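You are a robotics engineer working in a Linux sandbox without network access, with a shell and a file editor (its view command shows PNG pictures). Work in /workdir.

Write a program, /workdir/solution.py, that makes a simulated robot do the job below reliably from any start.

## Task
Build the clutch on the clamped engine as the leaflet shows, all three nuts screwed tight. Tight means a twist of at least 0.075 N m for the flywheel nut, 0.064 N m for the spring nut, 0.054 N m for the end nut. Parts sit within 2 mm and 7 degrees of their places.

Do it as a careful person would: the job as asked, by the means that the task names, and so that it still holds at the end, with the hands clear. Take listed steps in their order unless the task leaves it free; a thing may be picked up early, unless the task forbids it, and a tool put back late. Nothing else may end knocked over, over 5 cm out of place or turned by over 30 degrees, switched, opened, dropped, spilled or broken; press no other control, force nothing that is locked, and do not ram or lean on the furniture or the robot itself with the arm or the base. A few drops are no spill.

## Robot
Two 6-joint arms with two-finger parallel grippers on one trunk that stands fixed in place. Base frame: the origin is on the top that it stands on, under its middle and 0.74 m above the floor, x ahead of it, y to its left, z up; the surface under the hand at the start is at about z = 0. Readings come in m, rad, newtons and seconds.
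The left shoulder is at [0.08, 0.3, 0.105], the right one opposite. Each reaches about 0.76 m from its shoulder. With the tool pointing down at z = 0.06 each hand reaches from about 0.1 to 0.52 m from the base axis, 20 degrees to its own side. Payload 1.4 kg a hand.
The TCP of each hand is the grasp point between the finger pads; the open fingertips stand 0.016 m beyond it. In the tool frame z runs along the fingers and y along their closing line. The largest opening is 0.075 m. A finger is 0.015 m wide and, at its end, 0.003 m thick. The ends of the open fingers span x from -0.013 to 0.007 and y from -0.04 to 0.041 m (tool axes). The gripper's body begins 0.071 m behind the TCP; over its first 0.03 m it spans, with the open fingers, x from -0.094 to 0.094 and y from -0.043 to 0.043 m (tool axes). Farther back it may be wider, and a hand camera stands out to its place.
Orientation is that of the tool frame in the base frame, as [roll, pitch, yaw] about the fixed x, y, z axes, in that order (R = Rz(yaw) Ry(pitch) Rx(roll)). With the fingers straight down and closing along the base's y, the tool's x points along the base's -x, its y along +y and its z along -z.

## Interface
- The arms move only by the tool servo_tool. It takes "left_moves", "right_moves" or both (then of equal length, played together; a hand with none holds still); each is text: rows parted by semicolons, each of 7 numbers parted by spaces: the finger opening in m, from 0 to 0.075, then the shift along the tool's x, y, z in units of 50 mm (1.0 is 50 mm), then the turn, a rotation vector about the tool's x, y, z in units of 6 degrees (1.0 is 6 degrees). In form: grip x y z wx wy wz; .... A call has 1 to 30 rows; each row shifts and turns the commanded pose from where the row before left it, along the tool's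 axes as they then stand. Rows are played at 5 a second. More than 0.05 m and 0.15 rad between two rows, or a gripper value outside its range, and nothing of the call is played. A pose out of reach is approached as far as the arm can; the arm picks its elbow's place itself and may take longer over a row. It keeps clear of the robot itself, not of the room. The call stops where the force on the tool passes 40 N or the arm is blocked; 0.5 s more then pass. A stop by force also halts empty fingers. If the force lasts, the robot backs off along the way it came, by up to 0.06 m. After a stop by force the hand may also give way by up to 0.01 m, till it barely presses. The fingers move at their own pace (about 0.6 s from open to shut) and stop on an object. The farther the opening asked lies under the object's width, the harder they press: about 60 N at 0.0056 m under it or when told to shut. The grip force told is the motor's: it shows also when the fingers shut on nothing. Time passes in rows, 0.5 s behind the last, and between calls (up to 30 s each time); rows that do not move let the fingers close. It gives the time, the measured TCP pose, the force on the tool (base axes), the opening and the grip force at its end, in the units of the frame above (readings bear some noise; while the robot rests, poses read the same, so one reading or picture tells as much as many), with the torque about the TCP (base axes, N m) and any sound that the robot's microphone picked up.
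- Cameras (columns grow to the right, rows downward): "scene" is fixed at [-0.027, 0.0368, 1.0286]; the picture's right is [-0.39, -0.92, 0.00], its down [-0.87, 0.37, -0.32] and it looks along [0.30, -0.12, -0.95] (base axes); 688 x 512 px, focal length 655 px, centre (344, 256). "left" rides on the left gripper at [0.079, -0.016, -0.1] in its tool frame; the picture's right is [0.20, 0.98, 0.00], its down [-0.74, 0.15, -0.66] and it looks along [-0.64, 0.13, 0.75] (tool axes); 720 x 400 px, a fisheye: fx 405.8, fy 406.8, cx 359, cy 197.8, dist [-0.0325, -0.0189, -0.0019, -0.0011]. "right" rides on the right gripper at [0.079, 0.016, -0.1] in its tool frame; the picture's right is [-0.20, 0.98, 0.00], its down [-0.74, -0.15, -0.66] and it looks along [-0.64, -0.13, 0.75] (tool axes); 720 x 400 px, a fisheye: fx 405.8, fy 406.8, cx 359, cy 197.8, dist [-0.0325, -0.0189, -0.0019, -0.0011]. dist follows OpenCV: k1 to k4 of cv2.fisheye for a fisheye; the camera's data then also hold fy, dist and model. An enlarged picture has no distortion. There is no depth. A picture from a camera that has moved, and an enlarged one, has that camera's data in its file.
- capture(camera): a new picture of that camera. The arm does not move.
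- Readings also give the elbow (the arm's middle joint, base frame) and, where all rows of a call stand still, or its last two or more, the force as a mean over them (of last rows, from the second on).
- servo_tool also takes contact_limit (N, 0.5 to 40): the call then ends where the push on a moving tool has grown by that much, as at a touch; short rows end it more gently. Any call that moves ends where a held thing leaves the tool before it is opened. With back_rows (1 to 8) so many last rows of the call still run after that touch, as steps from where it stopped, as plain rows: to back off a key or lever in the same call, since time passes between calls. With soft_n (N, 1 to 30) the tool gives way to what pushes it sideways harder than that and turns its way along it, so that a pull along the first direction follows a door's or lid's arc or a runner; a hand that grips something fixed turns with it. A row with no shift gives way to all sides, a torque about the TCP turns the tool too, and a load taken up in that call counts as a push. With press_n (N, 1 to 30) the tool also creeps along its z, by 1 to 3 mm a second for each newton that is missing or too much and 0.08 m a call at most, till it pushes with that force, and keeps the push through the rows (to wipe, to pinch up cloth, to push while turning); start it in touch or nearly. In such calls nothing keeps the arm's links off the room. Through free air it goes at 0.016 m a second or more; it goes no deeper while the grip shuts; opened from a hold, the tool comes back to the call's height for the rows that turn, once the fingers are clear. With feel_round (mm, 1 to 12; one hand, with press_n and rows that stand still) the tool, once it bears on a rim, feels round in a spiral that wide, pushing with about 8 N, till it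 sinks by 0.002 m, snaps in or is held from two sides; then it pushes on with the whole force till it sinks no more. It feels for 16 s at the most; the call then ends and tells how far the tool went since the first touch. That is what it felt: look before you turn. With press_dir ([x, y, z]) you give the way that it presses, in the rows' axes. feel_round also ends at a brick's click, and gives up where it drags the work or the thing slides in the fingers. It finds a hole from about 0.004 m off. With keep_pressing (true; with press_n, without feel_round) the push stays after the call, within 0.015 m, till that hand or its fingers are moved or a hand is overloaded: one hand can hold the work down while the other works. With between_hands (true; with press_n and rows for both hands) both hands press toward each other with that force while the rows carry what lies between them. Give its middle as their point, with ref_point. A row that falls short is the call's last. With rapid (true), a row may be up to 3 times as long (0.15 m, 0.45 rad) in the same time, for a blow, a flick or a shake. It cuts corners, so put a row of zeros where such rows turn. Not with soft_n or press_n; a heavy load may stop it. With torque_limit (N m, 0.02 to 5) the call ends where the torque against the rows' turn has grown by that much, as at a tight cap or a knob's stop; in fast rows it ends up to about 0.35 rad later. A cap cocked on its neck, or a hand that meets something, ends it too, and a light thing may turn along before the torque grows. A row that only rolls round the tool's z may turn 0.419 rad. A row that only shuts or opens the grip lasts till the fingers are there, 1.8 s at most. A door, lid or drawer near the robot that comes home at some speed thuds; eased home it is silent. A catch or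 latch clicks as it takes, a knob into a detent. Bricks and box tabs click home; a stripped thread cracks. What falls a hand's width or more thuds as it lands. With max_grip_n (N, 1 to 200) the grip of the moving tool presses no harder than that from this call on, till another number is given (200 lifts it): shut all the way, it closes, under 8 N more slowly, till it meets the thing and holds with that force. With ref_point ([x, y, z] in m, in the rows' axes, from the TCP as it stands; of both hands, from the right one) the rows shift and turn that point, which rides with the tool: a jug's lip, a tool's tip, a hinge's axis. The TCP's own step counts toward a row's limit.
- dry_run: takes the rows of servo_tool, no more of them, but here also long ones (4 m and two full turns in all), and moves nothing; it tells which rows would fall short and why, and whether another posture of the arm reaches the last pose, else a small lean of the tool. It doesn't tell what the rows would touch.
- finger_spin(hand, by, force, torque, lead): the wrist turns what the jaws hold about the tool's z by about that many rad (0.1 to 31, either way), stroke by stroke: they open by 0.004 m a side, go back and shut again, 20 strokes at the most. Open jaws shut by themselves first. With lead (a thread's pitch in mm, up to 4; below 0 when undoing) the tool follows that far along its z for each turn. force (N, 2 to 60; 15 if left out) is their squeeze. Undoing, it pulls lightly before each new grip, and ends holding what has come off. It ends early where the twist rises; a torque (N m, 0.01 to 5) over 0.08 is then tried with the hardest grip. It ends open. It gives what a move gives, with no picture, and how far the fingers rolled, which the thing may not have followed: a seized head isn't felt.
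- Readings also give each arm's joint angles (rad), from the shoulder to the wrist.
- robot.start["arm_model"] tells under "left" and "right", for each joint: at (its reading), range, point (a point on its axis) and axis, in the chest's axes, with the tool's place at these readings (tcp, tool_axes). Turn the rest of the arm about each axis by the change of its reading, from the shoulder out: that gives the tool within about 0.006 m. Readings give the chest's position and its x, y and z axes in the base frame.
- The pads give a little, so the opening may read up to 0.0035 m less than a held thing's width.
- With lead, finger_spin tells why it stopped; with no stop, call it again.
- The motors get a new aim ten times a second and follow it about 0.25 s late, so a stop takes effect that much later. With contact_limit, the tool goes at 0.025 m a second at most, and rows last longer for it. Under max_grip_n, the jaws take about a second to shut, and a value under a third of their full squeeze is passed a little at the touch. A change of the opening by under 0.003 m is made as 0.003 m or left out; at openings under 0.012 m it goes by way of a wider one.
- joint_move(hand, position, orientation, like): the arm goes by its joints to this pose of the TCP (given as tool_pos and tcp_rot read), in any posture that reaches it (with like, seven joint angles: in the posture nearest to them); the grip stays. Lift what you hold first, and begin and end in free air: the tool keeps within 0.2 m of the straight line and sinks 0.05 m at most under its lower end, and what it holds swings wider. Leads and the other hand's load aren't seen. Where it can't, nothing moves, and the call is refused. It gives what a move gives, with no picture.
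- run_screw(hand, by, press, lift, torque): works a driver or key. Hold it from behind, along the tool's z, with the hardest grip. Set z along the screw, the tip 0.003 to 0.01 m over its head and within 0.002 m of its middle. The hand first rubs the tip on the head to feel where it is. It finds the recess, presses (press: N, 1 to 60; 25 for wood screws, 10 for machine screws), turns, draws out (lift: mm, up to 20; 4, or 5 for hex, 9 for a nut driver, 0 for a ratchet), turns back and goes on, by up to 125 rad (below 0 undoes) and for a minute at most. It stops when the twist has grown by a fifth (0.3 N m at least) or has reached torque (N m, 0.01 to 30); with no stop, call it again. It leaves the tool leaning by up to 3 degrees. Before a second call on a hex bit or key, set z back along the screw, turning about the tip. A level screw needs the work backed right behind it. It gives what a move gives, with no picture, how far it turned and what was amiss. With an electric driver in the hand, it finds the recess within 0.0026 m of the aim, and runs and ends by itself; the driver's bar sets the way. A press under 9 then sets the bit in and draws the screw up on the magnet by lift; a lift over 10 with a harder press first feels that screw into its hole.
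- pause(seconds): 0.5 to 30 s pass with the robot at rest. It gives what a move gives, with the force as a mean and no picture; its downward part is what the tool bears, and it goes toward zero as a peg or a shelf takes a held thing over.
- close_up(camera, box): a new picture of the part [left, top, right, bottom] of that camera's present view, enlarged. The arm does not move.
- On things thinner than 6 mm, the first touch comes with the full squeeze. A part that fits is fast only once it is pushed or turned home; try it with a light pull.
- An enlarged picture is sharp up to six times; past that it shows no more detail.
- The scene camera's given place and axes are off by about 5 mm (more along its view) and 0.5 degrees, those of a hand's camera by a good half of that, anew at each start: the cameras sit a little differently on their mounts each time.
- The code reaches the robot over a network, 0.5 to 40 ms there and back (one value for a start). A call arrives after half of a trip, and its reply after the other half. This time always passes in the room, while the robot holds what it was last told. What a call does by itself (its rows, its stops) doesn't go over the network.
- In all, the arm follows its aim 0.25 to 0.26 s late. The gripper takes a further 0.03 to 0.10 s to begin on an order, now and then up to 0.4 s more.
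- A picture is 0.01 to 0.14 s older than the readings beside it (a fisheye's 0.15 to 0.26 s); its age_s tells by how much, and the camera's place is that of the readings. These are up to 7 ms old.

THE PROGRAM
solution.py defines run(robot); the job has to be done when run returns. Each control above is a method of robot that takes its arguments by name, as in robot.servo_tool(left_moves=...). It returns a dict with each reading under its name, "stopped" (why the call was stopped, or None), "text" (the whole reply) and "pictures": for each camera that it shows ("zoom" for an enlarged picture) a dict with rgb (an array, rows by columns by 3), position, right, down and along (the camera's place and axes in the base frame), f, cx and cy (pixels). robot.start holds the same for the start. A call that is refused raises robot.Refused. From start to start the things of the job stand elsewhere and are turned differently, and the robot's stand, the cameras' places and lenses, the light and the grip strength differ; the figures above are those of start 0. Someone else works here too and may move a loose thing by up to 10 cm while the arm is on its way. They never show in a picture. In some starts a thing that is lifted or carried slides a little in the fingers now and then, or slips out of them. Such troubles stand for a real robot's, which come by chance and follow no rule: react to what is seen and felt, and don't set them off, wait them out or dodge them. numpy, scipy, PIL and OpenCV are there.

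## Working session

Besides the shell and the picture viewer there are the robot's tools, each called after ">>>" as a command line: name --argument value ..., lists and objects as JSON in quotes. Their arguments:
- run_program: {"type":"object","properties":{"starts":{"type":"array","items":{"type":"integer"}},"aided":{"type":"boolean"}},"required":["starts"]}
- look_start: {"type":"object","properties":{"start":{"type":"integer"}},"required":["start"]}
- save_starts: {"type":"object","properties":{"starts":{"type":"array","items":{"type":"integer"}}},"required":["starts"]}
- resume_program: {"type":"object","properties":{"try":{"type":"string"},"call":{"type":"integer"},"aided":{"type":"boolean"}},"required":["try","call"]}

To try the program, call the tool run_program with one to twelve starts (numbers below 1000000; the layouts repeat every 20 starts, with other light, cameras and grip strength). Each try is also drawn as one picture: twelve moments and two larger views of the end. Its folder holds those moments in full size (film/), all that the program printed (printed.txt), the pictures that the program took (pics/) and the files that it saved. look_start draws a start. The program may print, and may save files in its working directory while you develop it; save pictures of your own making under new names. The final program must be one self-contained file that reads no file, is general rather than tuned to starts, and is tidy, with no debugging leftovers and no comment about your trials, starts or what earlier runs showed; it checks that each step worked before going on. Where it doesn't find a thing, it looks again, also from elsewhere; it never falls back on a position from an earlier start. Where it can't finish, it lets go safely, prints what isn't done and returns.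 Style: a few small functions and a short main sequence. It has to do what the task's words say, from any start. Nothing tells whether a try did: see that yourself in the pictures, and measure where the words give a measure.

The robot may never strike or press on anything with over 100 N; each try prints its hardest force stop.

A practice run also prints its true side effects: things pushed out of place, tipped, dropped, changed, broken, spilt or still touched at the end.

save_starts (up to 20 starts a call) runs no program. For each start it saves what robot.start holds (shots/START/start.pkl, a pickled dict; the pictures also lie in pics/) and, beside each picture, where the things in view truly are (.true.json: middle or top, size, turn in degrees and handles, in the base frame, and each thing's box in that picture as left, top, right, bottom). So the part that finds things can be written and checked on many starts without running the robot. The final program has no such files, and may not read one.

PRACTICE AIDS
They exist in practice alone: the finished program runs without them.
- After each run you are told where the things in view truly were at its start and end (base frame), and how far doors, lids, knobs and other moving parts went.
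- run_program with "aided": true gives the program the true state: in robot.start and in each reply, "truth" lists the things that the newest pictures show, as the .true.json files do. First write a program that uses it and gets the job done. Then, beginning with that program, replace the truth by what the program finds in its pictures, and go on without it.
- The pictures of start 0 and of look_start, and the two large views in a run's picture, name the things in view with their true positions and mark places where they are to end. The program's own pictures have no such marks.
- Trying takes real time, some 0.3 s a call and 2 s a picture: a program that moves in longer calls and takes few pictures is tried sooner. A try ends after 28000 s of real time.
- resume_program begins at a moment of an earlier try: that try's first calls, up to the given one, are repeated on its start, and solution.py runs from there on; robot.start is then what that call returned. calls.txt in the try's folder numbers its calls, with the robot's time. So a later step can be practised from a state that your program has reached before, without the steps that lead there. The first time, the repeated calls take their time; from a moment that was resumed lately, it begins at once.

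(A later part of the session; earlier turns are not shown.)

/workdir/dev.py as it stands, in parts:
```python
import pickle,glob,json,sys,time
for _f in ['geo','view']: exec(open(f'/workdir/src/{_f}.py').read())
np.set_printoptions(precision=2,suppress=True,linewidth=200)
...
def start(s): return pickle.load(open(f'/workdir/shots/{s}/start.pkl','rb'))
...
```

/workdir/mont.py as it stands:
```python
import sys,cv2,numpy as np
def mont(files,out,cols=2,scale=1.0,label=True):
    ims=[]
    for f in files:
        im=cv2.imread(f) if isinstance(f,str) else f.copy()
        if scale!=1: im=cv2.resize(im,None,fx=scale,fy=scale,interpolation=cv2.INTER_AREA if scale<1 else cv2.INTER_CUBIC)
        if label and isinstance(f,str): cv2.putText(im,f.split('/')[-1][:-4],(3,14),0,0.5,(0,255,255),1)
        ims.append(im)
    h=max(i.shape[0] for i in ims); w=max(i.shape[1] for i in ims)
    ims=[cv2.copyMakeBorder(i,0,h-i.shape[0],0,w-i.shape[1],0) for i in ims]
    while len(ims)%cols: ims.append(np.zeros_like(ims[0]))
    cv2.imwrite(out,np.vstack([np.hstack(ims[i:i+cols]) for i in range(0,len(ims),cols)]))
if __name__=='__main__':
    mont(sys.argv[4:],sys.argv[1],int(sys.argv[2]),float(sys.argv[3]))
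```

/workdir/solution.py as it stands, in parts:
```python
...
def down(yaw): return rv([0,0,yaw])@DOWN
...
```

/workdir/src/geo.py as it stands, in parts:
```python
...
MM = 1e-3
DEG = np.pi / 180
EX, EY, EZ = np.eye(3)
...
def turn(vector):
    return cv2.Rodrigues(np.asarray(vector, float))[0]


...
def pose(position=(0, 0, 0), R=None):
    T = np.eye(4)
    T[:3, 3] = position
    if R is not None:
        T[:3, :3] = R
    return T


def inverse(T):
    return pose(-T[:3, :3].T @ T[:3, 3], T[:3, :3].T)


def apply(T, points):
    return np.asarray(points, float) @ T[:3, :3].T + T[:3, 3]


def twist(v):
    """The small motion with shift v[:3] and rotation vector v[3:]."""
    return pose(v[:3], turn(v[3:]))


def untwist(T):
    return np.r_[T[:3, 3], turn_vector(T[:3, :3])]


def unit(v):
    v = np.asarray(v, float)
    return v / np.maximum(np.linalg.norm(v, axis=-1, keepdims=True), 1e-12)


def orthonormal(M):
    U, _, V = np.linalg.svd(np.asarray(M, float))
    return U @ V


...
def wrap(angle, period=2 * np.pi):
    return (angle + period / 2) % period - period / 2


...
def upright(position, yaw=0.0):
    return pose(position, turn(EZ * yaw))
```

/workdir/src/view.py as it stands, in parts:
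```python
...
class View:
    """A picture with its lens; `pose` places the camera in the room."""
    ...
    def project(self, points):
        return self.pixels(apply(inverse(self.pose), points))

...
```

View /workdir/v/a.png

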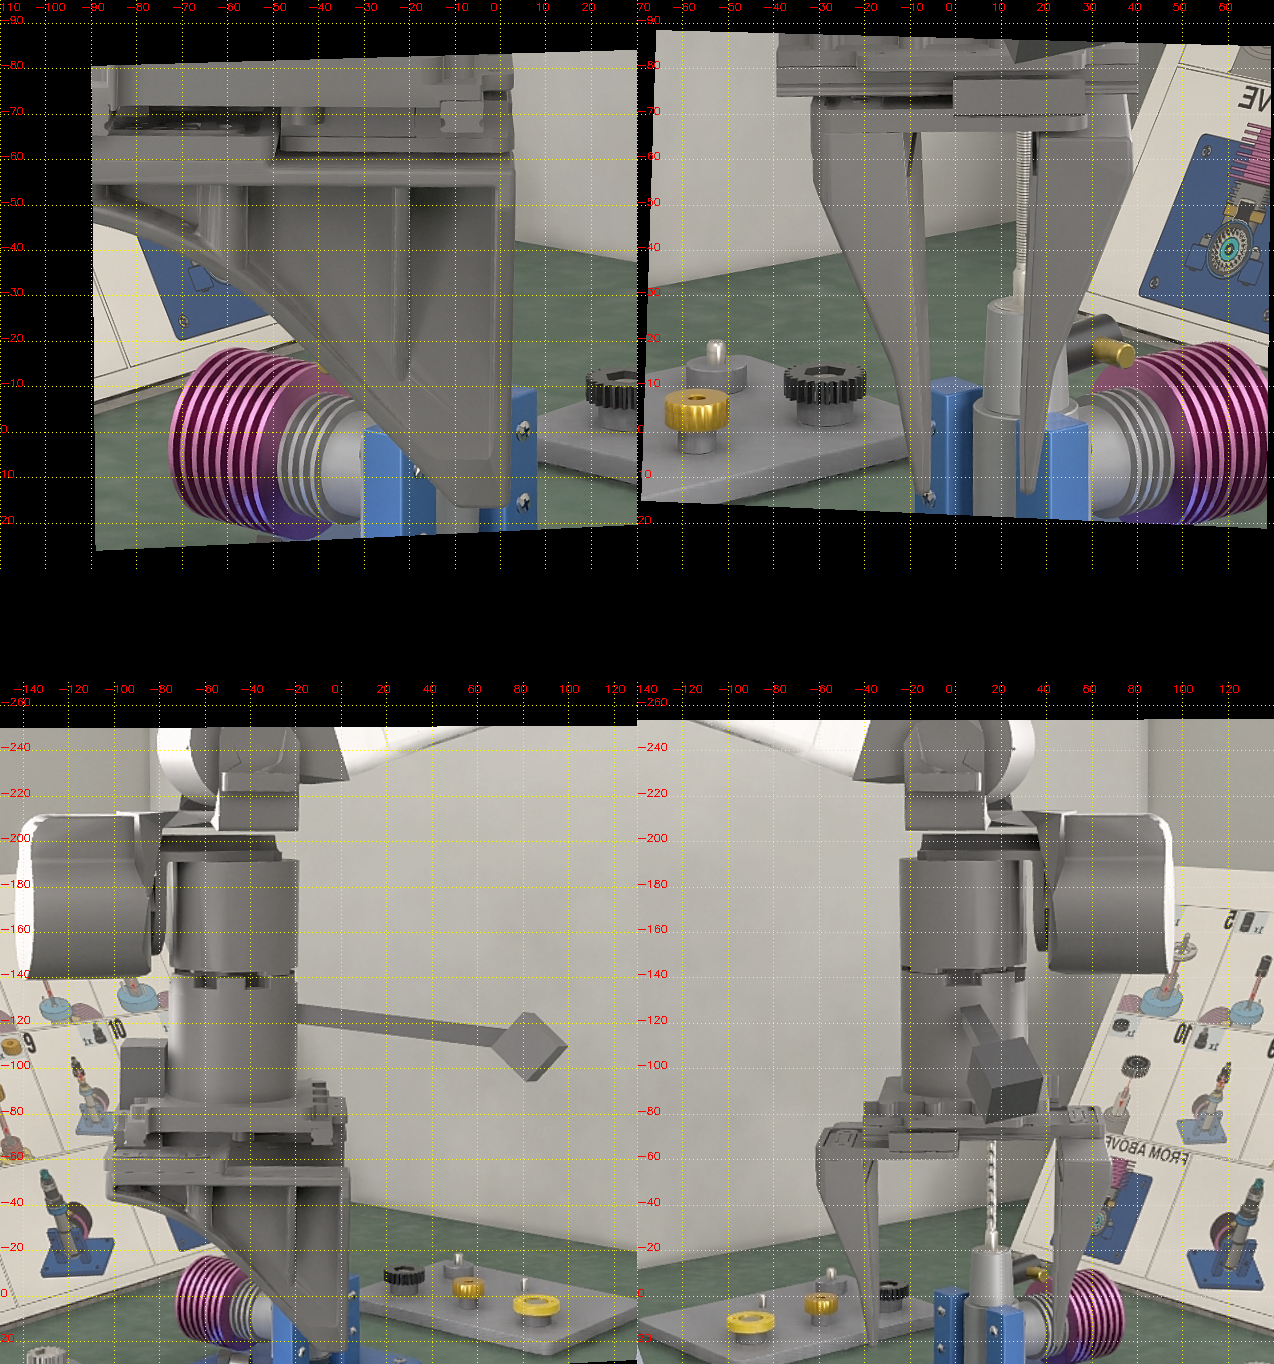

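View /workdir/v/b.png

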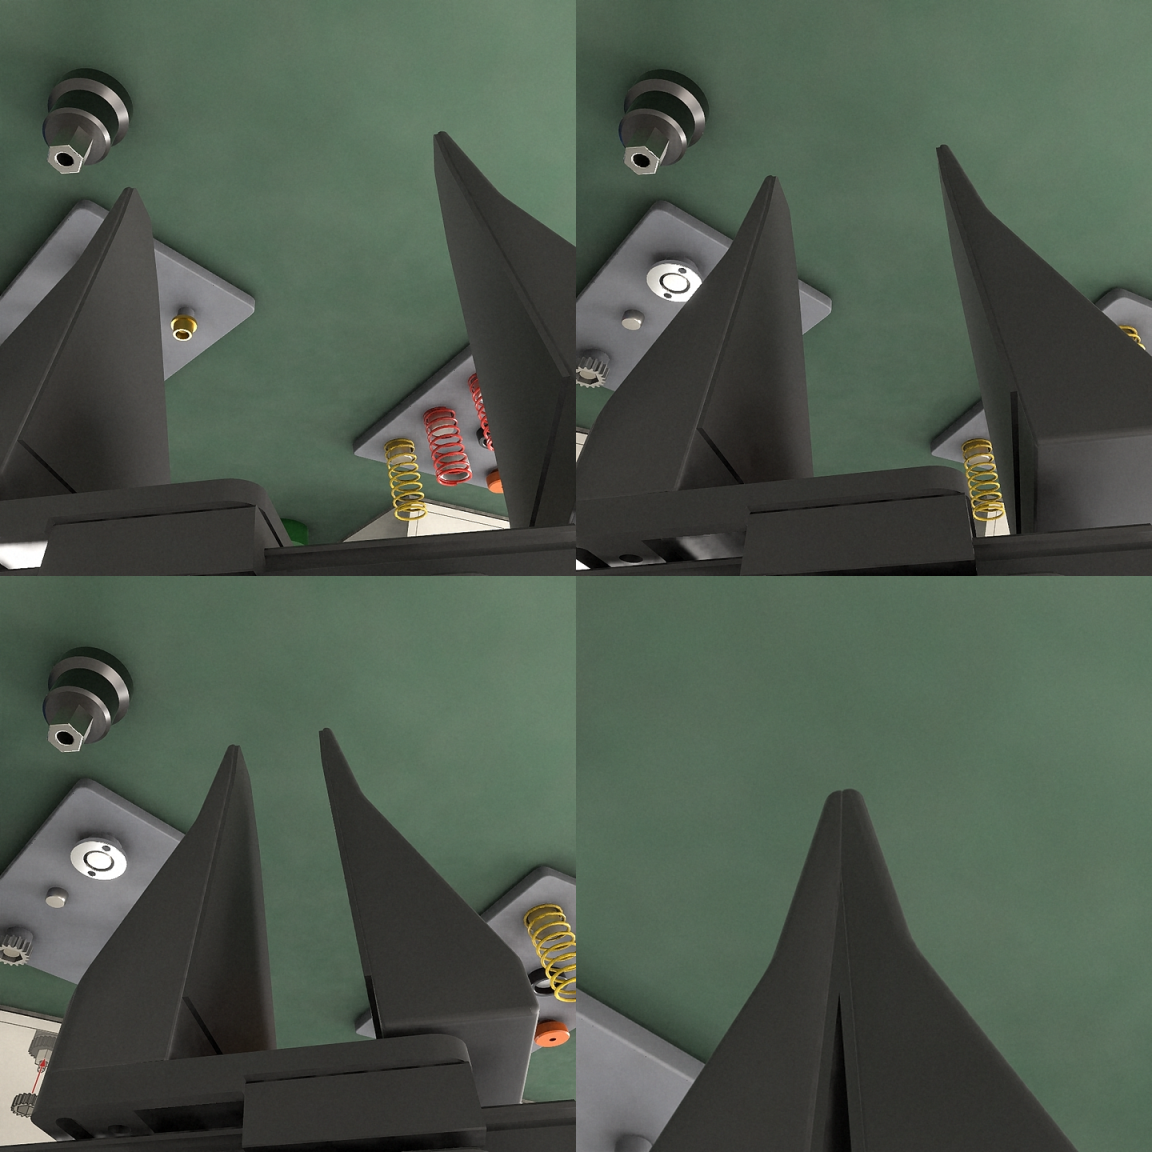

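```bash
cd /workdir; cat > src/kin.py <<'EOF'
# ---------------------------------------------------------------- the arm's geometry

JOINTS = [0, 1, 3, 4, 5, 6]
DOWN = np.diag([-1.0, 1.0, -1.0])
FINGERTIP = 16 * MM
FINGER_BACK = ([-70, -46, -40, -34, 9, 16], [-94, -94, -65, -55, -13, -6])
FINGER_THICKNESS = ([-70, -55, -13, 16], [23, 23, 7, 3])


class Chain:
    """The six joints of one arm."""

    def __init__(self, model, chest):
        self.rest = np.array(model['at'])[JOINTS]
        self.limits = np.array(model['range'])[JOINTS]
        self.points = np.array(model['point'])[JOINTS] + chest
        self.axes = unit(np.array(model['axis'])[JOINTS])
        self.tool = pose(np.add(model['tcp'], chest), orthonormal(np.array(model['tool_axes']).T))
        self.cross = np.array([np.cross(np.eye(3), axis) for axis in self.axes])

    def links(self, q):
        """How each link has moved from the rest posture."""
        angle = (np.asarray(q) - self.rest)[..., None, None]
        R = np.eye(3) + np.sin(angle) * self.cross + (1 - np.cos(angle)) * (self.cross @ self.cross)
        T = np.zeros(R.shape[:-2] + (4, 4))
        T[..., :3, :3] = R
        T[..., :3, 3] = self.points - (R @ self.points[..., None])[..., 0]
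        T[..., 3, 3] = 1
        for i in range(1, 6):
            T[..., i, :, :] = T[..., i - 1, :, :] @ T[..., i, :, :]
        return T

    def forward(self, q):
        return self.links(q)[..., 5, :, :] @ self.tool

    def joints(self, q):
        """Places and directions of the joint axes, and the tool's pose."""
        L = self.links(q)
        places = (L[..., :3, :3] @ self.points[..., None])[..., 0] + L[..., :3, 3]
        return places, (L[..., :3, :3] @ self.axes[..., None])[..., 0], L[..., 5, :, :] @ self.tool

    def solve(self, T, seed=None):
        """Joint angles for a tool pose, which may lie outside the limits; None if out of reach."""
        if seed is None:
            out = T[:3, 3] - 0.15 * T[:3, 2] - self.points[0]
            base, side = np.arctan2(out[1], out[0]), self.axes[0, 2]
            roll = side * wrap(base - np.arctan2(-T[1, 0] + T[0, 1] * -1, T[1, 1] - T[0, 0]))
            seed = np.r_[side * base, self.rest[1:5], np.clip(roll, -2.5, 2.5)]
        q = np.array(seed, float)
        for _ in range(30):
            places, axes, at = self.joints(q)
            error = np.r_[T[:3, 3] - at[:3, 3], 0.2 * cv2.Rodrigues(T[:3, :3] @ at[:3, :3].T)[0][:, 0]]
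            if np.linalg.norm(error) < 1e-5:
                return q
            J = np.r_[np.cross(axes, at[:3, 3] - places).T, 0.2 * axes.T]
            step = np.linalg.solve(J.T @ J + 1e-5 * np.eye(6), J.T @ error)
            q += step * min(1, 0.5 / np.abs(step).max())
        return None

    def slack(self, q):
        """How far a posture is from the nearest joint limit or from a stretched elbow."""
        if q is None:
            return -1.0
        return min((q - self.limits[:, 0]).min(), (self.limits[:, 1] - q).min(), q[2] - 0.35)

    def loads(self, q):
        """Gravity's torque on each joint, from rough link masses."""
        places, axes, T = self.joints(q)
        centres = [(places[1] + places[2]) / 2, (places[2] + places[3]) / 2, places[4], apply(T, [-0.044, 0, -0.1])]
        torque = np.zeros(6)
        for centre, mass, link in zip(centres, (1.5, 1.0, 0.7, 1.0), (1, 2, 3, 5)):
            torque[:link + 1] += (np.cross(centre - places, -9.81 * mass * EZ) * axes).sum(1)[:link + 1]
        return torque

    def balls(self, q, hand):
        """Centres and radii of balls that cover the arm and the given balls of its hand."""
        places, axes, T = self.joints(np.atleast_2d(q))
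        elbow, wrist = places[:, 2], places[:, 3]
        arm = [elbow, elbow + 0.035 * unit(elbow - wrist), (elbow + wrist) / 2, wrist, places[:, 4] - 0.025 * axes[:, 4] * self.axes[0, 2]]
        centres = np.einsum('nij,kj->nki', T[:, :3, :3], hand[:, :3]) + T[:, None, :3, 3]
        return np.concatenate([np.stack(arm, 1), centres], 1), np.r_[0.06, 0.055, 0.04, 0.04, 0.045, hand[:, 3]]


def hand_balls(opening):
    """Rows of x, y, z and radius, in the tool's frame, that cover the fingers, gripper and camera."""
    balls = [(86, 17, -109, 19), (50, 10, -114, 10), (15, 5, -119, 10), (-44, 0, -105, 32), (-44, 0, -140, 32),
             (-44, 0, -175, 32), (-83, 0, -100, 18)]
    balls += [(x, y, -74, 14) for x in (-82, -56, -30, -4) for y in (-32, -11, 11, 32)]
    for z in (14.5, 11, 7, 2, -4, -11, -19, -28, -38, -50, -62):
        back, radius = np.interp(z, *FINGER_BACK), np.interp(z, *FINGER_THICKNESS) / 2
        for x in np.linspace(back + radius, 7 - radius, int((7 - back) / (2 * radius + 1.5)) + 1):
            balls += [(x, side * (opening / MM / 2 + radius), z, radius) for side in (-1, 1)]
    return np.array(balls) * MM


def block(T, low, high):
    """An obstacle: the box from low to high, in millimetres, in frame T."""
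    low, high = np.array(low) * MM, np.array(high) * MM
    return 'block', inverse(T @ pose((low + high) / 2)), (high - low) / 2


def column(T, radius, z0, z1):
    """An obstacle: a cylinder about the z axis of frame T, in millimetres."""
    return 'column', inverse(T @ pose(EZ * (z0 + z1) / 2 * MM)), np.array([radius, (z1 - z0) / 2]) * MM


def clearance(obstacles, centres, radii):
    """The smallest gap between the balls (last axis but one of centres) and the obstacles."""
    gap = np.full(centres.shape[:-1], np.inf)
    for kind, into, half in obstacles:
        local = np.abs(apply(into, centres))
        if kind == 'column':
            local = np.stack([np.hypot(local[..., 0], local[..., 1]), local[..., 2]], -1)
        beyond = local - half
        gap = np.minimum(gap, np.linalg.norm(np.maximum(beyond, 0), axis=-1) + np.minimum(beyond.max(-1), 0))
    return (gap - radii).min(-1)


def leaning_hand(position, yaw, lean=0.0):
    """A hand pose with the camera looking along yaw and the fingers leaning that way from straight down."""
    return pose(position, turn(EZ * yaw) @ turn(-EY * lean) @ DOWN)


EOF
sed -i "s/\['geo','view'\]/['geo','view','kin']/" dev.py
cat > exp/base.py <<'EOF'
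import pickle, time
np.set_printoptions(precision=3,suppress=True,linewidth=200)
LOG=open('log.txt','w')
def log(*a): print(*a,file=LOG,flush=True)
class XArm:
    def __init__(s,robot,side,r,model=None):
        s.robot=robot; s.side=side
        s.K=Chain((model or robot.start['arm_model'])[side],np.array([0,0,0.105]))
        s.grip=0.075; s.take(r); s.cmd=s.T.copy(); s.obs=[]
    def take(s,r):
        s.r=r; s.T=pose(r[s.side+'_tool_pos'],Rotation.from_euler('xyz',r[s.side+'_tcp_rot']).as_matrix()); s.q=np.array(r[s.side+'_joint angles'])[JOINTS]
        s.F=np.array(r[s.side+'_wrist_force']); s.w=r[s.side+'_grip_width']
    def play(s,poses,**k):
        for i in range(0,len(poses),30):
            rows=[]
            for T in poses[i:i+30]:
                rows.append(f"{s.grip:.4f} "+' '.join(f'{x:.6f}' for x in untwist(inverse(s.cmd)@T)/([0.05]*3+[6*DEG]*3)))
                s.cmd=T
            r=s.robot.servo_tool(**{s.side+'_moves':'; '.join(rows)},**k); s.take(r)
            if r['stopped'] or 'reach' in r['text']: log('STOP',r['stopped'],[l for l in r['text'].split('\n') if 'reach' in l])
            if r['stopped']:
                s.cmd=s.T.copy(); break
        return r
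    def free(s,qs,margin):
        path=np.concatenate([np.linspace(a,b,int(np.abs(b-a).sum()/0.04)+2) for a,b in zip(qs,qs[1:])])
        return clearance(s.obs,*s.K.balls(path,hand_balls(s.grip))).min()>margin
    def go(s,T,margin=0.012,still=0):
        q1=s.K.solve(T)
        if s.K.slack(q1)<0.02 or clearance(s.obs,*s.K.balls(q1,hand_balls(s.grip)))[0]<margin+0.003: return False
        q0=s.K.solve(s.cmd,s.q); rng=np.random.default_rng(0)
        up=lambda q,a: np.clip(q+np.array([0,-0.5,-0.5,0.5,0,0])*a,s.K.limits[:,0]+0.03,s.K.limits[:,1]-0.03)
        routes=[[q0,q1]]+[[q0,up(q0,a),up(q1,b),q1] for a,b in [(0.1,0.1),(0.25,0.25),(0.1,0.4),(0.4,0.1),(0.4,0.4),(0.6,0.6),(0.2,0.8),(0.8,0.2)]]
        for qs in routes:
            if s.free(qs,min(margin,clearance(s.obs,*s.K.balls(q0,hand_balls(s.grip)))[0]-0.002)):
                path=np.concatenate([np.linspace(a,b,int(np.abs(b-a).sum()/0.13)+2)[1:] for a,b in zip(qs,qs[1:])])
                s.play(list(s.K.forward(path))+[T]*still); return True
        return False
NP=[0]
def grab(robot,cam,box=None,**meta):
    r=robot.capture(camera=cam) if box is None else robot.close_up(camera=cam,box=[int(round(x)) for x in box])
    p=r['pictures'][cam if box is None else 'zoom']
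    NP[0]+=1
    pickle.dump(dict(p,cam=cam,box=box,truth=r.get('truth'),**meta),open(f'pic{NP[0]:03d}.pkl','wb'))
    return View(p)
def room(E):
    T=upright([*E,0]); I=np.eye(4)
    return [block(I,[-500,-900,-500],[900,900,30]),block(T,[-900,-900,-100],[900,-365,900]),column(T,15,0,85),column(T,4,0,146),block(T,[-17,-30,0],[72,30,78]),
            block(pose([E[0]+0.13,0,0],turn(EY*0.55)),[0,-900,-100],[500,900,500]),column(I,50,0,900)]
EOF
cat > exp/e4.py <<'EOF'
def run(robot):
    r=robot.pause(seconds=0.5)
    A=XArm(robot,'right',r)
    t={x['name']:x for x in robot.start['truth']}
    E=np.array(t['long coil spring']['centre'][:2])-[0.377,0.288]+[0.2875,-0.0875]
    A.obs=room(E); A.obs[5]=block(pose([E[0]+0.14,0,0],turn(EY*0.55)),[0,-900,-100],[500,900,500])
    hand=View(robot.start['pictures']['right']); mount=inverse(pose(robot.start['right_tool_pos'],Rotation.from_euler('xyz',robot.start['right_tcp_rot']).as_matrix()))@hand.pose
    rng=np.random.default_rng(1); n=0
    grab(robot,'right',[180,40,540,400],T=A.T,q=A.q,w=A.w,E=E)
    while n<30:
        yaw=rng.uniform(-1.4,2.6); lean=rng.uniform(-0.15,0.7); z=rng.uniform(0.06,0.24)
        T=leaning_hand([*(E+rng.uniform(-0.22,0.15,2)),z],yaw,lean)@twist([0,0,0,rng.uniform(-0.4,0.4),0,0])
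        hand.pose=T@mount
        u,v=hand.project([*E,0.03]); d=np.linalg.norm(hand.pose[:3,3]-[*E,0.03])
        if not(300<u<430 and 80<v<220 and d<0.3): continue
        if not A.go(T,still=2): continue
        n+=1
        h=min(200,0.095/d*406); u,v=hand.project([*E,0.05]); v=np.clip(v,h,400-h)
        grab(robot,'right',[u-h,v-h,u+h,v+h],T=A.T,q=A.q,w=A.w,cmd=A.cmd,E=E)
        log(n,A.q,untwist(inverse(A.cmd)@A.T)*1000)
EOF
cat src/geo.py src/view.py src/kin.py exp/base.py exp/e4.py > solution.py
./py -c "
from dev import *
d=start(0)
for side in ('right','left'):
  K=Chain(d['arm_model'][side],np.array([0,0,0.105])); y=-0.3 if side=='right' else 0.3
  for yaw in (-1.5,0,0.5,1.9):
    t=time.time();print(K.solve(leaning_hand([0.3,y+0.1,0.1],yaw,0.2)),time.time()-t)
  print(K.balls(K.rest,hand_balls(0.02))[0][0,:6],len(hand_balls(0.02)),K.loads(K.rest))
"
```

```text
[ 0.36 -0.04  1.94  1.3   1.76  1.86] 0.0007755756378173828
[ 0.38 -0.06  1.96  1.05  1.64  0.37] 0.0004036426544189453
[ 0.4  -0.06  1.97  1.04  1.55 -0.1 ] 0.0003571510314941406
[ 0.43 -0.05  1.95  1.22  1.37 -1.46] 0.0003540515899658203
[[ 0.2  -0.3   0.34]
 [ 0.16 -0.3   0.34]
 [ 0.32 -0.3   0.35]
 [ 0.45 -0.3   0.36]
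 [ 0.51 -0.3   0.29]
 [ 0.31 -0.28  0.23]] 123 [ 0.    9.55  5.66  0.23  0.   -0.  ]
[-0.36 -0.04  1.94  1.3   1.38 -1.86] 0.00040149688720703125
[-0.38 -0.06  1.97  1.05  1.5  -0.37] 0.00036025047302246094
[-0.4  -0.06  1.97  1.04  1.59  0.1 ] 0.0003571510314941406
[-0.43 -0.04  1.95  1.22  1.77  1.46] 0.0003452301025390625
[[0.19 0.3  0.34]
 [0.16 0.3  0.34]
 [0.32 0.3  0.35]
 [0.44 0.3  0.36]
 [0.51 0.3  0.28]
 [0.31 0.31 0.23]] 123 [ 0.    9.46  5.67  0.23  0.   -0.  ]
```

>>> run_program --starts '[5,8,12]' --aided true

```text
start 5: the program ran to its end; ended at 182 s after 73 calls; force stops 0; side effects: none; picture: runs/008_start5/film.png
truly, at the start (base frame, m): brass collet middle [0.202, 0.141, 0.021], turned -67.0 degrees; blue flywheel middle [0.239, -0.338, 0.008], turned 26.0 degrees; pressure plate middle [0.2, 0.089, 0.019], turned 8.0 degrees; yellow clutch shoe middle [0.219, -0.224, 0.02], turned 43.0 degrees; clutch spring middle [0.289, 0.165, 0.014], turned 3.0 degrees; two-speed clutch bell middle [0.141, -0.055, 0.021], turned 146.0 degrees; large pinion middle [0.318, -0.211, 0.021], turned 143.0 degrees; small pinion middle [0.3, 0.085, 0.021], turned 158.0 degrees; flywheel nut middle [0.221, -0.039, 0.007], turned -4.0 degrees; spring nut middle [0.268, -0.217, 0.021], turned -82.0 degrees; end nut middle [0.252, 0.139, 0.022], turned -92.0 degrees; long coil spring middle [0.377, 0.288, 0.034], turned -20.0 degrees; short coil spring middle [0.329, 0.288, 0.032], turned 120.0 degrees; thick spring collar middle [0.377, 0.338, 0.016], turned -90.0 degrees; thin spring collar middle [0.329, 0.338, 0.013], turned -90.0 degrees; spring cup middle [0.377, 0.388, 0.015], turned -90.0 degrees
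truly, at the end (base frame, m): brass collet middle [0.202, 0.141, 0.021], turned -67.0 degrees; blue flywheel middle [0.239, -0.338, 0.008], turned 26.0 degrees; pressure plate middle [0.2, 0.089, 0.019], turned 8.0 degrees; yellow clutch shoe middle [0.219, -0.224, 0.02], turned 43.0 degrees; clutch spring middle [0.289, 0.165, 0.014], turned 3.0 degrees; two-speed clutch bell middle [0.141, -0.055, 0.021], turned 146.0 degrees; large pinion middle [0.318, -0.211, 0.021], turned 143.0 degrees; small pinion middle [0.3, 0.085, 0.021], turned 158.0 degrees; flywheel nut middle [0.221, -0.039, 0.007], turned -4.0 degrees; spring nut middle [0.268, -0.217, 0.021], turned -82.0 degrees; end nut middle [0.252, 0.139, 0.022], turned -92.0 degrees; long coil spring middle [0.377, 0.288, 0.034], turned -20.0 degrees; short coil spring middle [0.329, 0.288, 0.032], turned 120.0 degrees; thick spring collar middle [0.377, 0.338, 0.016], turned -90.0 degrees; thin spring collar middle [0.329, 0.338, 0.013], turned -90.0 degrees; spring cup middle [0.377, 0.388, 0.015], turned -90.0 degrees

start 8: the program ran to its end; ended at 181 s after 72 calls; force stops 0; side effects: none; picture: runs/008_start8/film.png
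truly, at the start (base frame, m): brass collet middle [0.322, 0.139, 0.021], turned -50.0 degrees; blue flywheel middle [0.413, -0.002, 0.008], turned 58.0 degrees; pressure plate middle [0.335, 0.089, 0.019], turned 25.0 degrees; yellow clutch shoe middle [0.207, -0.265, 0.02], turned 49.0 degrees; clutch spring middle [0.449, -0.064, 0.005], turned -55.0 degrees; two-speed clutch bell middle [0.335, -0.006, 0.025], turned 51.0 degrees; large pinion middle [0.304, -0.24, 0.021], turned 149.0 degrees; small pinion middle [0.432, 0.114, 0.021], turned 175.0 degrees; flywheel nut middle [0.291, -0.173, 0.007], turned -161.0 degrees; spring nut middle [0.255, -0.252, 0.021], turned -76.0 degrees; end nut middle [0.37, 0.152, 0.022], turned -75.0 degrees; short coil spring middle [0.379, 0.288, 0.032], turned 120.0 degrees; long coil spring middle [0.427, 0.288, 0.034], turned -20.0 degrees; short coil spring middle [0.331, 0.288, 0.032], turned 50.0 degrees; thin spring collar middle [0.379, 0.338, 0.013], turned -90.0 degrees; thick spring collar middle [0.427, 0.338, 0.016], turned -90.0 degrees
truly, at the end (base frame, m): brass collet middle [0.322, 0.139, 0.021], turned -50.0 degrees; blue flywheel middle [0.413, -0.002, 0.008], turned 58.0 degrees; pressure plate middle [0.335, 0.089, 0.019], turned 25.0 degrees; yellow clutch shoe middle [0.207, -0.265, 0.02], turned 49.0 degrees; clutch spring middle [0.449, -0.064, 0.005], turned -55.0 degrees; two-speed clutch bell middle [0.335, -0.006, 0.025], turned 51.0 degrees; large pinion middle [0.304, -0.24, 0.021], turned 149.0 degrees; small pinion middle [0.432, 0.114, 0.021], turned 175.0 degrees; flywheel nut middle [0.291, -0.173, 0.007], turned -161.0 degrees; spring nut middle [0.255, -0.252, 0.021], turned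 -76.0 degrees; end nut middle [0.37, 0.152, 0.022], turned -75.0 degrees; short coil spring middle [0.379, 0.288, 0.032], turned 120.0 degrees; long coil spring middle [0.427, 0.288, 0.034], turned -20.0 degrees; short coil spring middle [0.331, 0.288, 0.032], turned 50.0 degrees; thin spring collar middle [0.379, 0.338, 0.013], turned -90.0 degrees; thick spring collar middle [0.427, 0.338, 0.016], turned -90.0 degrees

start 12: the program ran to its end; ended at 163 s after 71 calls; force stops 2, the hardest at 42 N; side effects: none; picture: runs/008_start12/film.png
truly, at the start (base frame, m): brass collet middle [0.24, -0.019, 0.021], turned -65.0 degrees; blue flywheel middle [0.188, -0.299, 0.008], turned -20.0 degrees; pressure plate middle [0.24, -0.071, 0.019], turned 10.0 degrees; yellow clutch shoe middle [0.271, -0.333, 0.02], turned 62.0 degrees; clutch spring middle [0.258, 0.042, 0.005], turned -159.0 degrees; two-speed clutch bell middle [0.304, 0.078, 0.021], turned -85.0 degrees; large pinion middle [0.361, -0.288, 0.021], turned 162.0 degrees; small pinion middle [0.34, -0.07, 0.021], turned 160.0 degrees; flywheel nut middle [0.255, -0.174, 0.015], turned -165.0 degrees; spring nut middle [0.316, -0.31, 0.021], turned -63.0 degrees; end nut middle [0.29, -0.018, 0.022], turned -90.0 degrees; spring cup middle [0.377, 0.288, 0.015], turned -90.0 degrees; thick spring collar middle [0.377, 0.238, 0.016], turned -90.0 degrees; spring cup middle [0.329, 0.288, 0.015], turned -90.0 degrees; thin spring collar middle [0.329, 0.238, 0.013], turned -90.0 degrees; long coil spring middle [0.377, 0.188, 0.034], turned -20.0 degrees
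truly, at the end (base frame, m): brass collet middle [0.24, -0.019, 0.021], turned -65.0 degrees; blue flywheel middle [0.188, -0.299, 0.008], turned -20.0 degrees; pressure plate middle [0.24, -0.071, 0.019], turned 10.0 degrees; yellow clutch shoe middle [0.271, -0.333, 0.02], turned 62.0 degrees; clutch spring middle [0.258, 0.042, 0.005], turned -159.0 degrees; two-speed clutch bell middle [0.304, 0.078, 0.021], turned -85.0 degrees; large pinion middle [0.361, -0.288, 0.021], turned 162.0 degrees; small pinion middle [0.34, -0.07, 0.021], turned 160.0 degrees; flywheel nut middle [0.255, -0.174, 0.015], turned -165.0 degrees; spring nut middle [0.316, -0.31, 0.021], turned -63.0 degrees; end nut middle [0.29, -0.018, 0.022], turned -90.0 degrees; spring cup middle [0.377, 0.288, 0.015], turned -90.0 degrees; thick spring collar middle [0.377, 0.238, 0.016], turned -90.0 degrees; spring cup middle [0.329, 0.288, 0.015], turned -90.0 degrees; thin spring collar middle [0.329, 0.238, 0.013], turned -90.0 degrees; long coil spring middle [0.377, 0.188, 0.034], turned -20.0 degrees
```

```bash
cd /workdir; ls runs; grep -h STOP runs/0{08,09,10}*/log.txt; stat -c '%n %y' runs/0{08,09,10}*/pic001.pkl runs/0{08,09,10}*/pic031.pkl; head -12 runs/008*/log.txt
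```

```text
002_start5
003_start5
004_start7
005_start7
006_start5
007_start9
008_start12
008_start5
008_start8
STOP None ["right hand out of reach, approached as far as the arm can: row 22 (row 22: the arm would meet the robot's body; short by 0.004 m and 0.035 rad)"]
STOP None ["right hand out of reach, approached as far as the arm can: row 3 (row 3: the arm would meet the robot's body; short by 0.003 m and 0.052 rad)"]
STOP None ['right hand out of reach, approached as far as the arm can: row 3 (row 3: joint 4 at its end (1 is at the shoulder); short by 0.004 m and 0.017 rad)']
STOP None ['right hand out of reach, approached as far as the arm can: row 1 (row 1: joint 4 at its end (1 is at the shoulder); short by 0.006 m and 0.017 rad)']
STOP None ['right hand out of reach, approached as far as the arm can: row 8 (row 8: joint 6 at its end (1 is at the shoulder); short by 0.005 m and 0.07 rad)']
STOP None ['right hand out of reach, approached as far as the arm can: row 1 (row 1: joint 6 at its end (1 is at the shoulder); short by 0.004 m and 0.035 rad)']
STOP stopped in row 21 (right hand): the force on the tool passed its limit at 40 N (the readings are from after the stop); the commanded pose is now the measured one []
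STOP None ["right hand out of reach, approached as far as the arm can: row 3 (row 3: the arm would meet the robot's body; short by 0.004 m and 0.035 rad)"]
STOP stopped in row 17 (right hand): the force on the tool passed its limit at 42 N (the readings are from after the stop); the commanded pose is now the measured one []
runs/008_start12/pic001.pkl 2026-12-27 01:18:09.379083023 +0000
runs/008_start5/pic001.pkl 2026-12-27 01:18:08.441300063 +0000
runs/008_start8/pic001.pkl 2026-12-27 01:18:08.623281833 +0000
runs/008_start12/pic031.pkl 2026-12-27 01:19:14.343274479 +0000
runs/008_start5/pic031.pkl 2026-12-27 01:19:17.515195498 +0000
runs/008_start8/pic031.pkl 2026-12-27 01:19:17.906188618 +0000
==> runs/008_start12/log.txt <==
1 [ 1.096 -0.407  2.335  0.981  2.203  1.506] [-0.918 -0.327 -0.985  2.439  3.769  2.598]
STOP None ["right hand out of reach, approached as far as the arm can: row 22 (row 22: the arm would meet the robot's body; short by 0.004 m and 0.035 rad)"]
STOP None ["right hand out of reach, approached as far as the arm can: row 3 (row 3: the arm would meet the robot's body; short by 0.003 m and 0.052 rad)"]
2 [ 0.55  -0.592  2.391  1.011  1.744  0.161] [-24.863  31.496   8.294 151.194  92.143 506.235]
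3 [ 0.55  -0.593  2.391  1.011  1.744  0.161] [-28.03   20.217  42.204 679.48  -96.973 679.199]
4 [ 0.775 -0.105  2.051  1.176  2.162  1.7  ] [ -46.092   15.621   53.672  409.602 -502.129  695.359]
5 [ 0.433 -0.117  2.014  1.112  1.721  0.663] [ -31.628  -17.216   20.505  399.104 -344.606  809.324]
6 [ 1.033 -0.201  2.409  1.131  2.313  0.885] [-28.135  35.741  31.517 690.298 258.942 601.249]
STOP None ['right hand out of reach, approached as far as the arm can: row 3 (row 3: joint 4 at its end (1 is at the shoulder); short by 0.004 m and 0.017 rad)']
7 [0.927 0.461 1.7   1.524 2.129 1.639] [-75.804  17.225  95.087 505.39  126.349 602.905]
STOP None ['right hand out of reach, approached as far as the arm can: row 1 (row 1: joint 4 at its end (1 is at the shoulder); short by 0.006 m and 0.017 rad)']
8 [0.927 0.347 1.854 1.426 2.164 1.576] [ -15.049   35.088   95.022 1183.615  -15.292 1135.12 ]

==> runs/008_start5/log.txt <==
1 [ 0.574  0.216  1.484  1.501  1.347 -0.096] [ 0.999 -1.535 -2.796  8.04  -5.639  3.439]
2 [1.255 0.01  2.    1.023 2.225 1.698] [-0.924  0.185  1.446  7.132  9.36  -3.563]
3 [ 0.38  -0.182  2.066  1.239  1.101 -0.768] [-1.203 -2.474 -0.848  3.196  1.092  2.424]
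4 [ 0.428 -0.173  1.895  1.185  1.443 -1.911] [ 1.107  2.879 -0.388 -1.688 -5.51   4.606]
5 [ 0.801 -0.168  1.93   1.094  1.581  0.92 ] [-1.667 -0.355 -1.362 -3.393  0.654 -4.382]
6 [0.606 0.155 1.686 1.333 1.251 0.003] [ 0.497 -0.504 -0.789  3.229 -7.93   2.242]
7 [ 0.593 -0.079  1.911  1.061  1.267 -0.208] [-0.198 -0.504 -0.969 -5.108  2.686  4.724]
8 [ 0.937 -0.009  1.838  1.171  1.569  1.855] [-2.039  0.944 -1.562 -4.409  6.925 -7.319]
9 [ 0.997 -0.086  1.892  1.244  1.89   1.941] [-0.938  2.858 -0.866 -3.815  8.759 -2.959]
10 [ 0.178  0.077  1.962  1.26   0.866 -1.415] [-1.536 -0.912 -3.553  0.217  3.408 -1.015]
11 [ 0.37   0.063  1.567  1.517  1.237 -1.506] [ 0.94  -1.005 -1.709 -1.243 -6.599 10.049]
12 [ 0.941 -0.03   1.834  1.292  1.777  1.089] [-1.656 -1.38  -1.002 -1.874  8.17  -2.223]

==> runs/008_start8/log.txt <==
1 [1.103 0.042 1.972 0.897 2.21  1.515] [-0.618  0.301 -1.059 -2.596 -1.093  5.557]
2 [ 0.639 -0.332  2.253  0.817  1.627 -0.274] [ 1.002  1.214 -0.061  4.557  4.46  -0.627]
3 [ 0.316 -0.003  1.913  1.246  1.103 -0.841] [ 1.277 -0.364  1.452  4.196  1.093  2.424]
4 [ 0.36   0.005  1.737  1.178  1.426 -1.97 ] [-0.127  3.035  0.753 -3.334 -7.034 14.325]
5 [ 0.681 -0.026  1.812  1.079  1.552  0.805] [ 0.661 -0.769  1.132  3.614  3.569 -3.74 ]
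6 [ 0.531  0.333  1.471  1.401  1.262 -0.079] [ 0.158 -0.577  1.176  9.255 -0.96   3.493]
7 [ 0.661 -0.405  2.337  0.791  1.637 -0.363] [ 0.502  0.712 -0.533 -3.536  7.401  3.844]
8 [ 0.517  0.08   1.754  1.079  1.264 -0.295] [ 1.152  0.928  0.989  8.259  3.431 -6.888]
9 [0.817 0.115 1.712 1.183 1.559 1.744] [-0.501 -0.665 -0.307  2.259  0.786  0.935]
10 [0.855 0.016 1.803 1.196 1.88  1.803] [-0.047  0.619  0.222  3.03   2.5    2.632]
11 [ 0.154  0.255  1.761  1.299  0.874 -1.445] [ 0.158  0.47  -1.127  4.187  7.514 -3.842]
12 [0.812 0.089 1.73  1.26  1.775 0.958] [ 0.278 -1.42   2.886  7.127 10.156 -2.381]grep: runs/009*/log.txt: No such file or directory
grep: runs/010*/log.txt: No such file or directory
stat: cannot statx 'runs/009*/pic001.pkl': No such file or directory
stat: cannot statx 'runs/010*/pic001.pkl': No such file or directory
stat: cannot statx 'runs/009*/pic031.pkl': No such file or directory
stat: cannot statx 'runs/010*/pic031.pkl': No such file or directory
```

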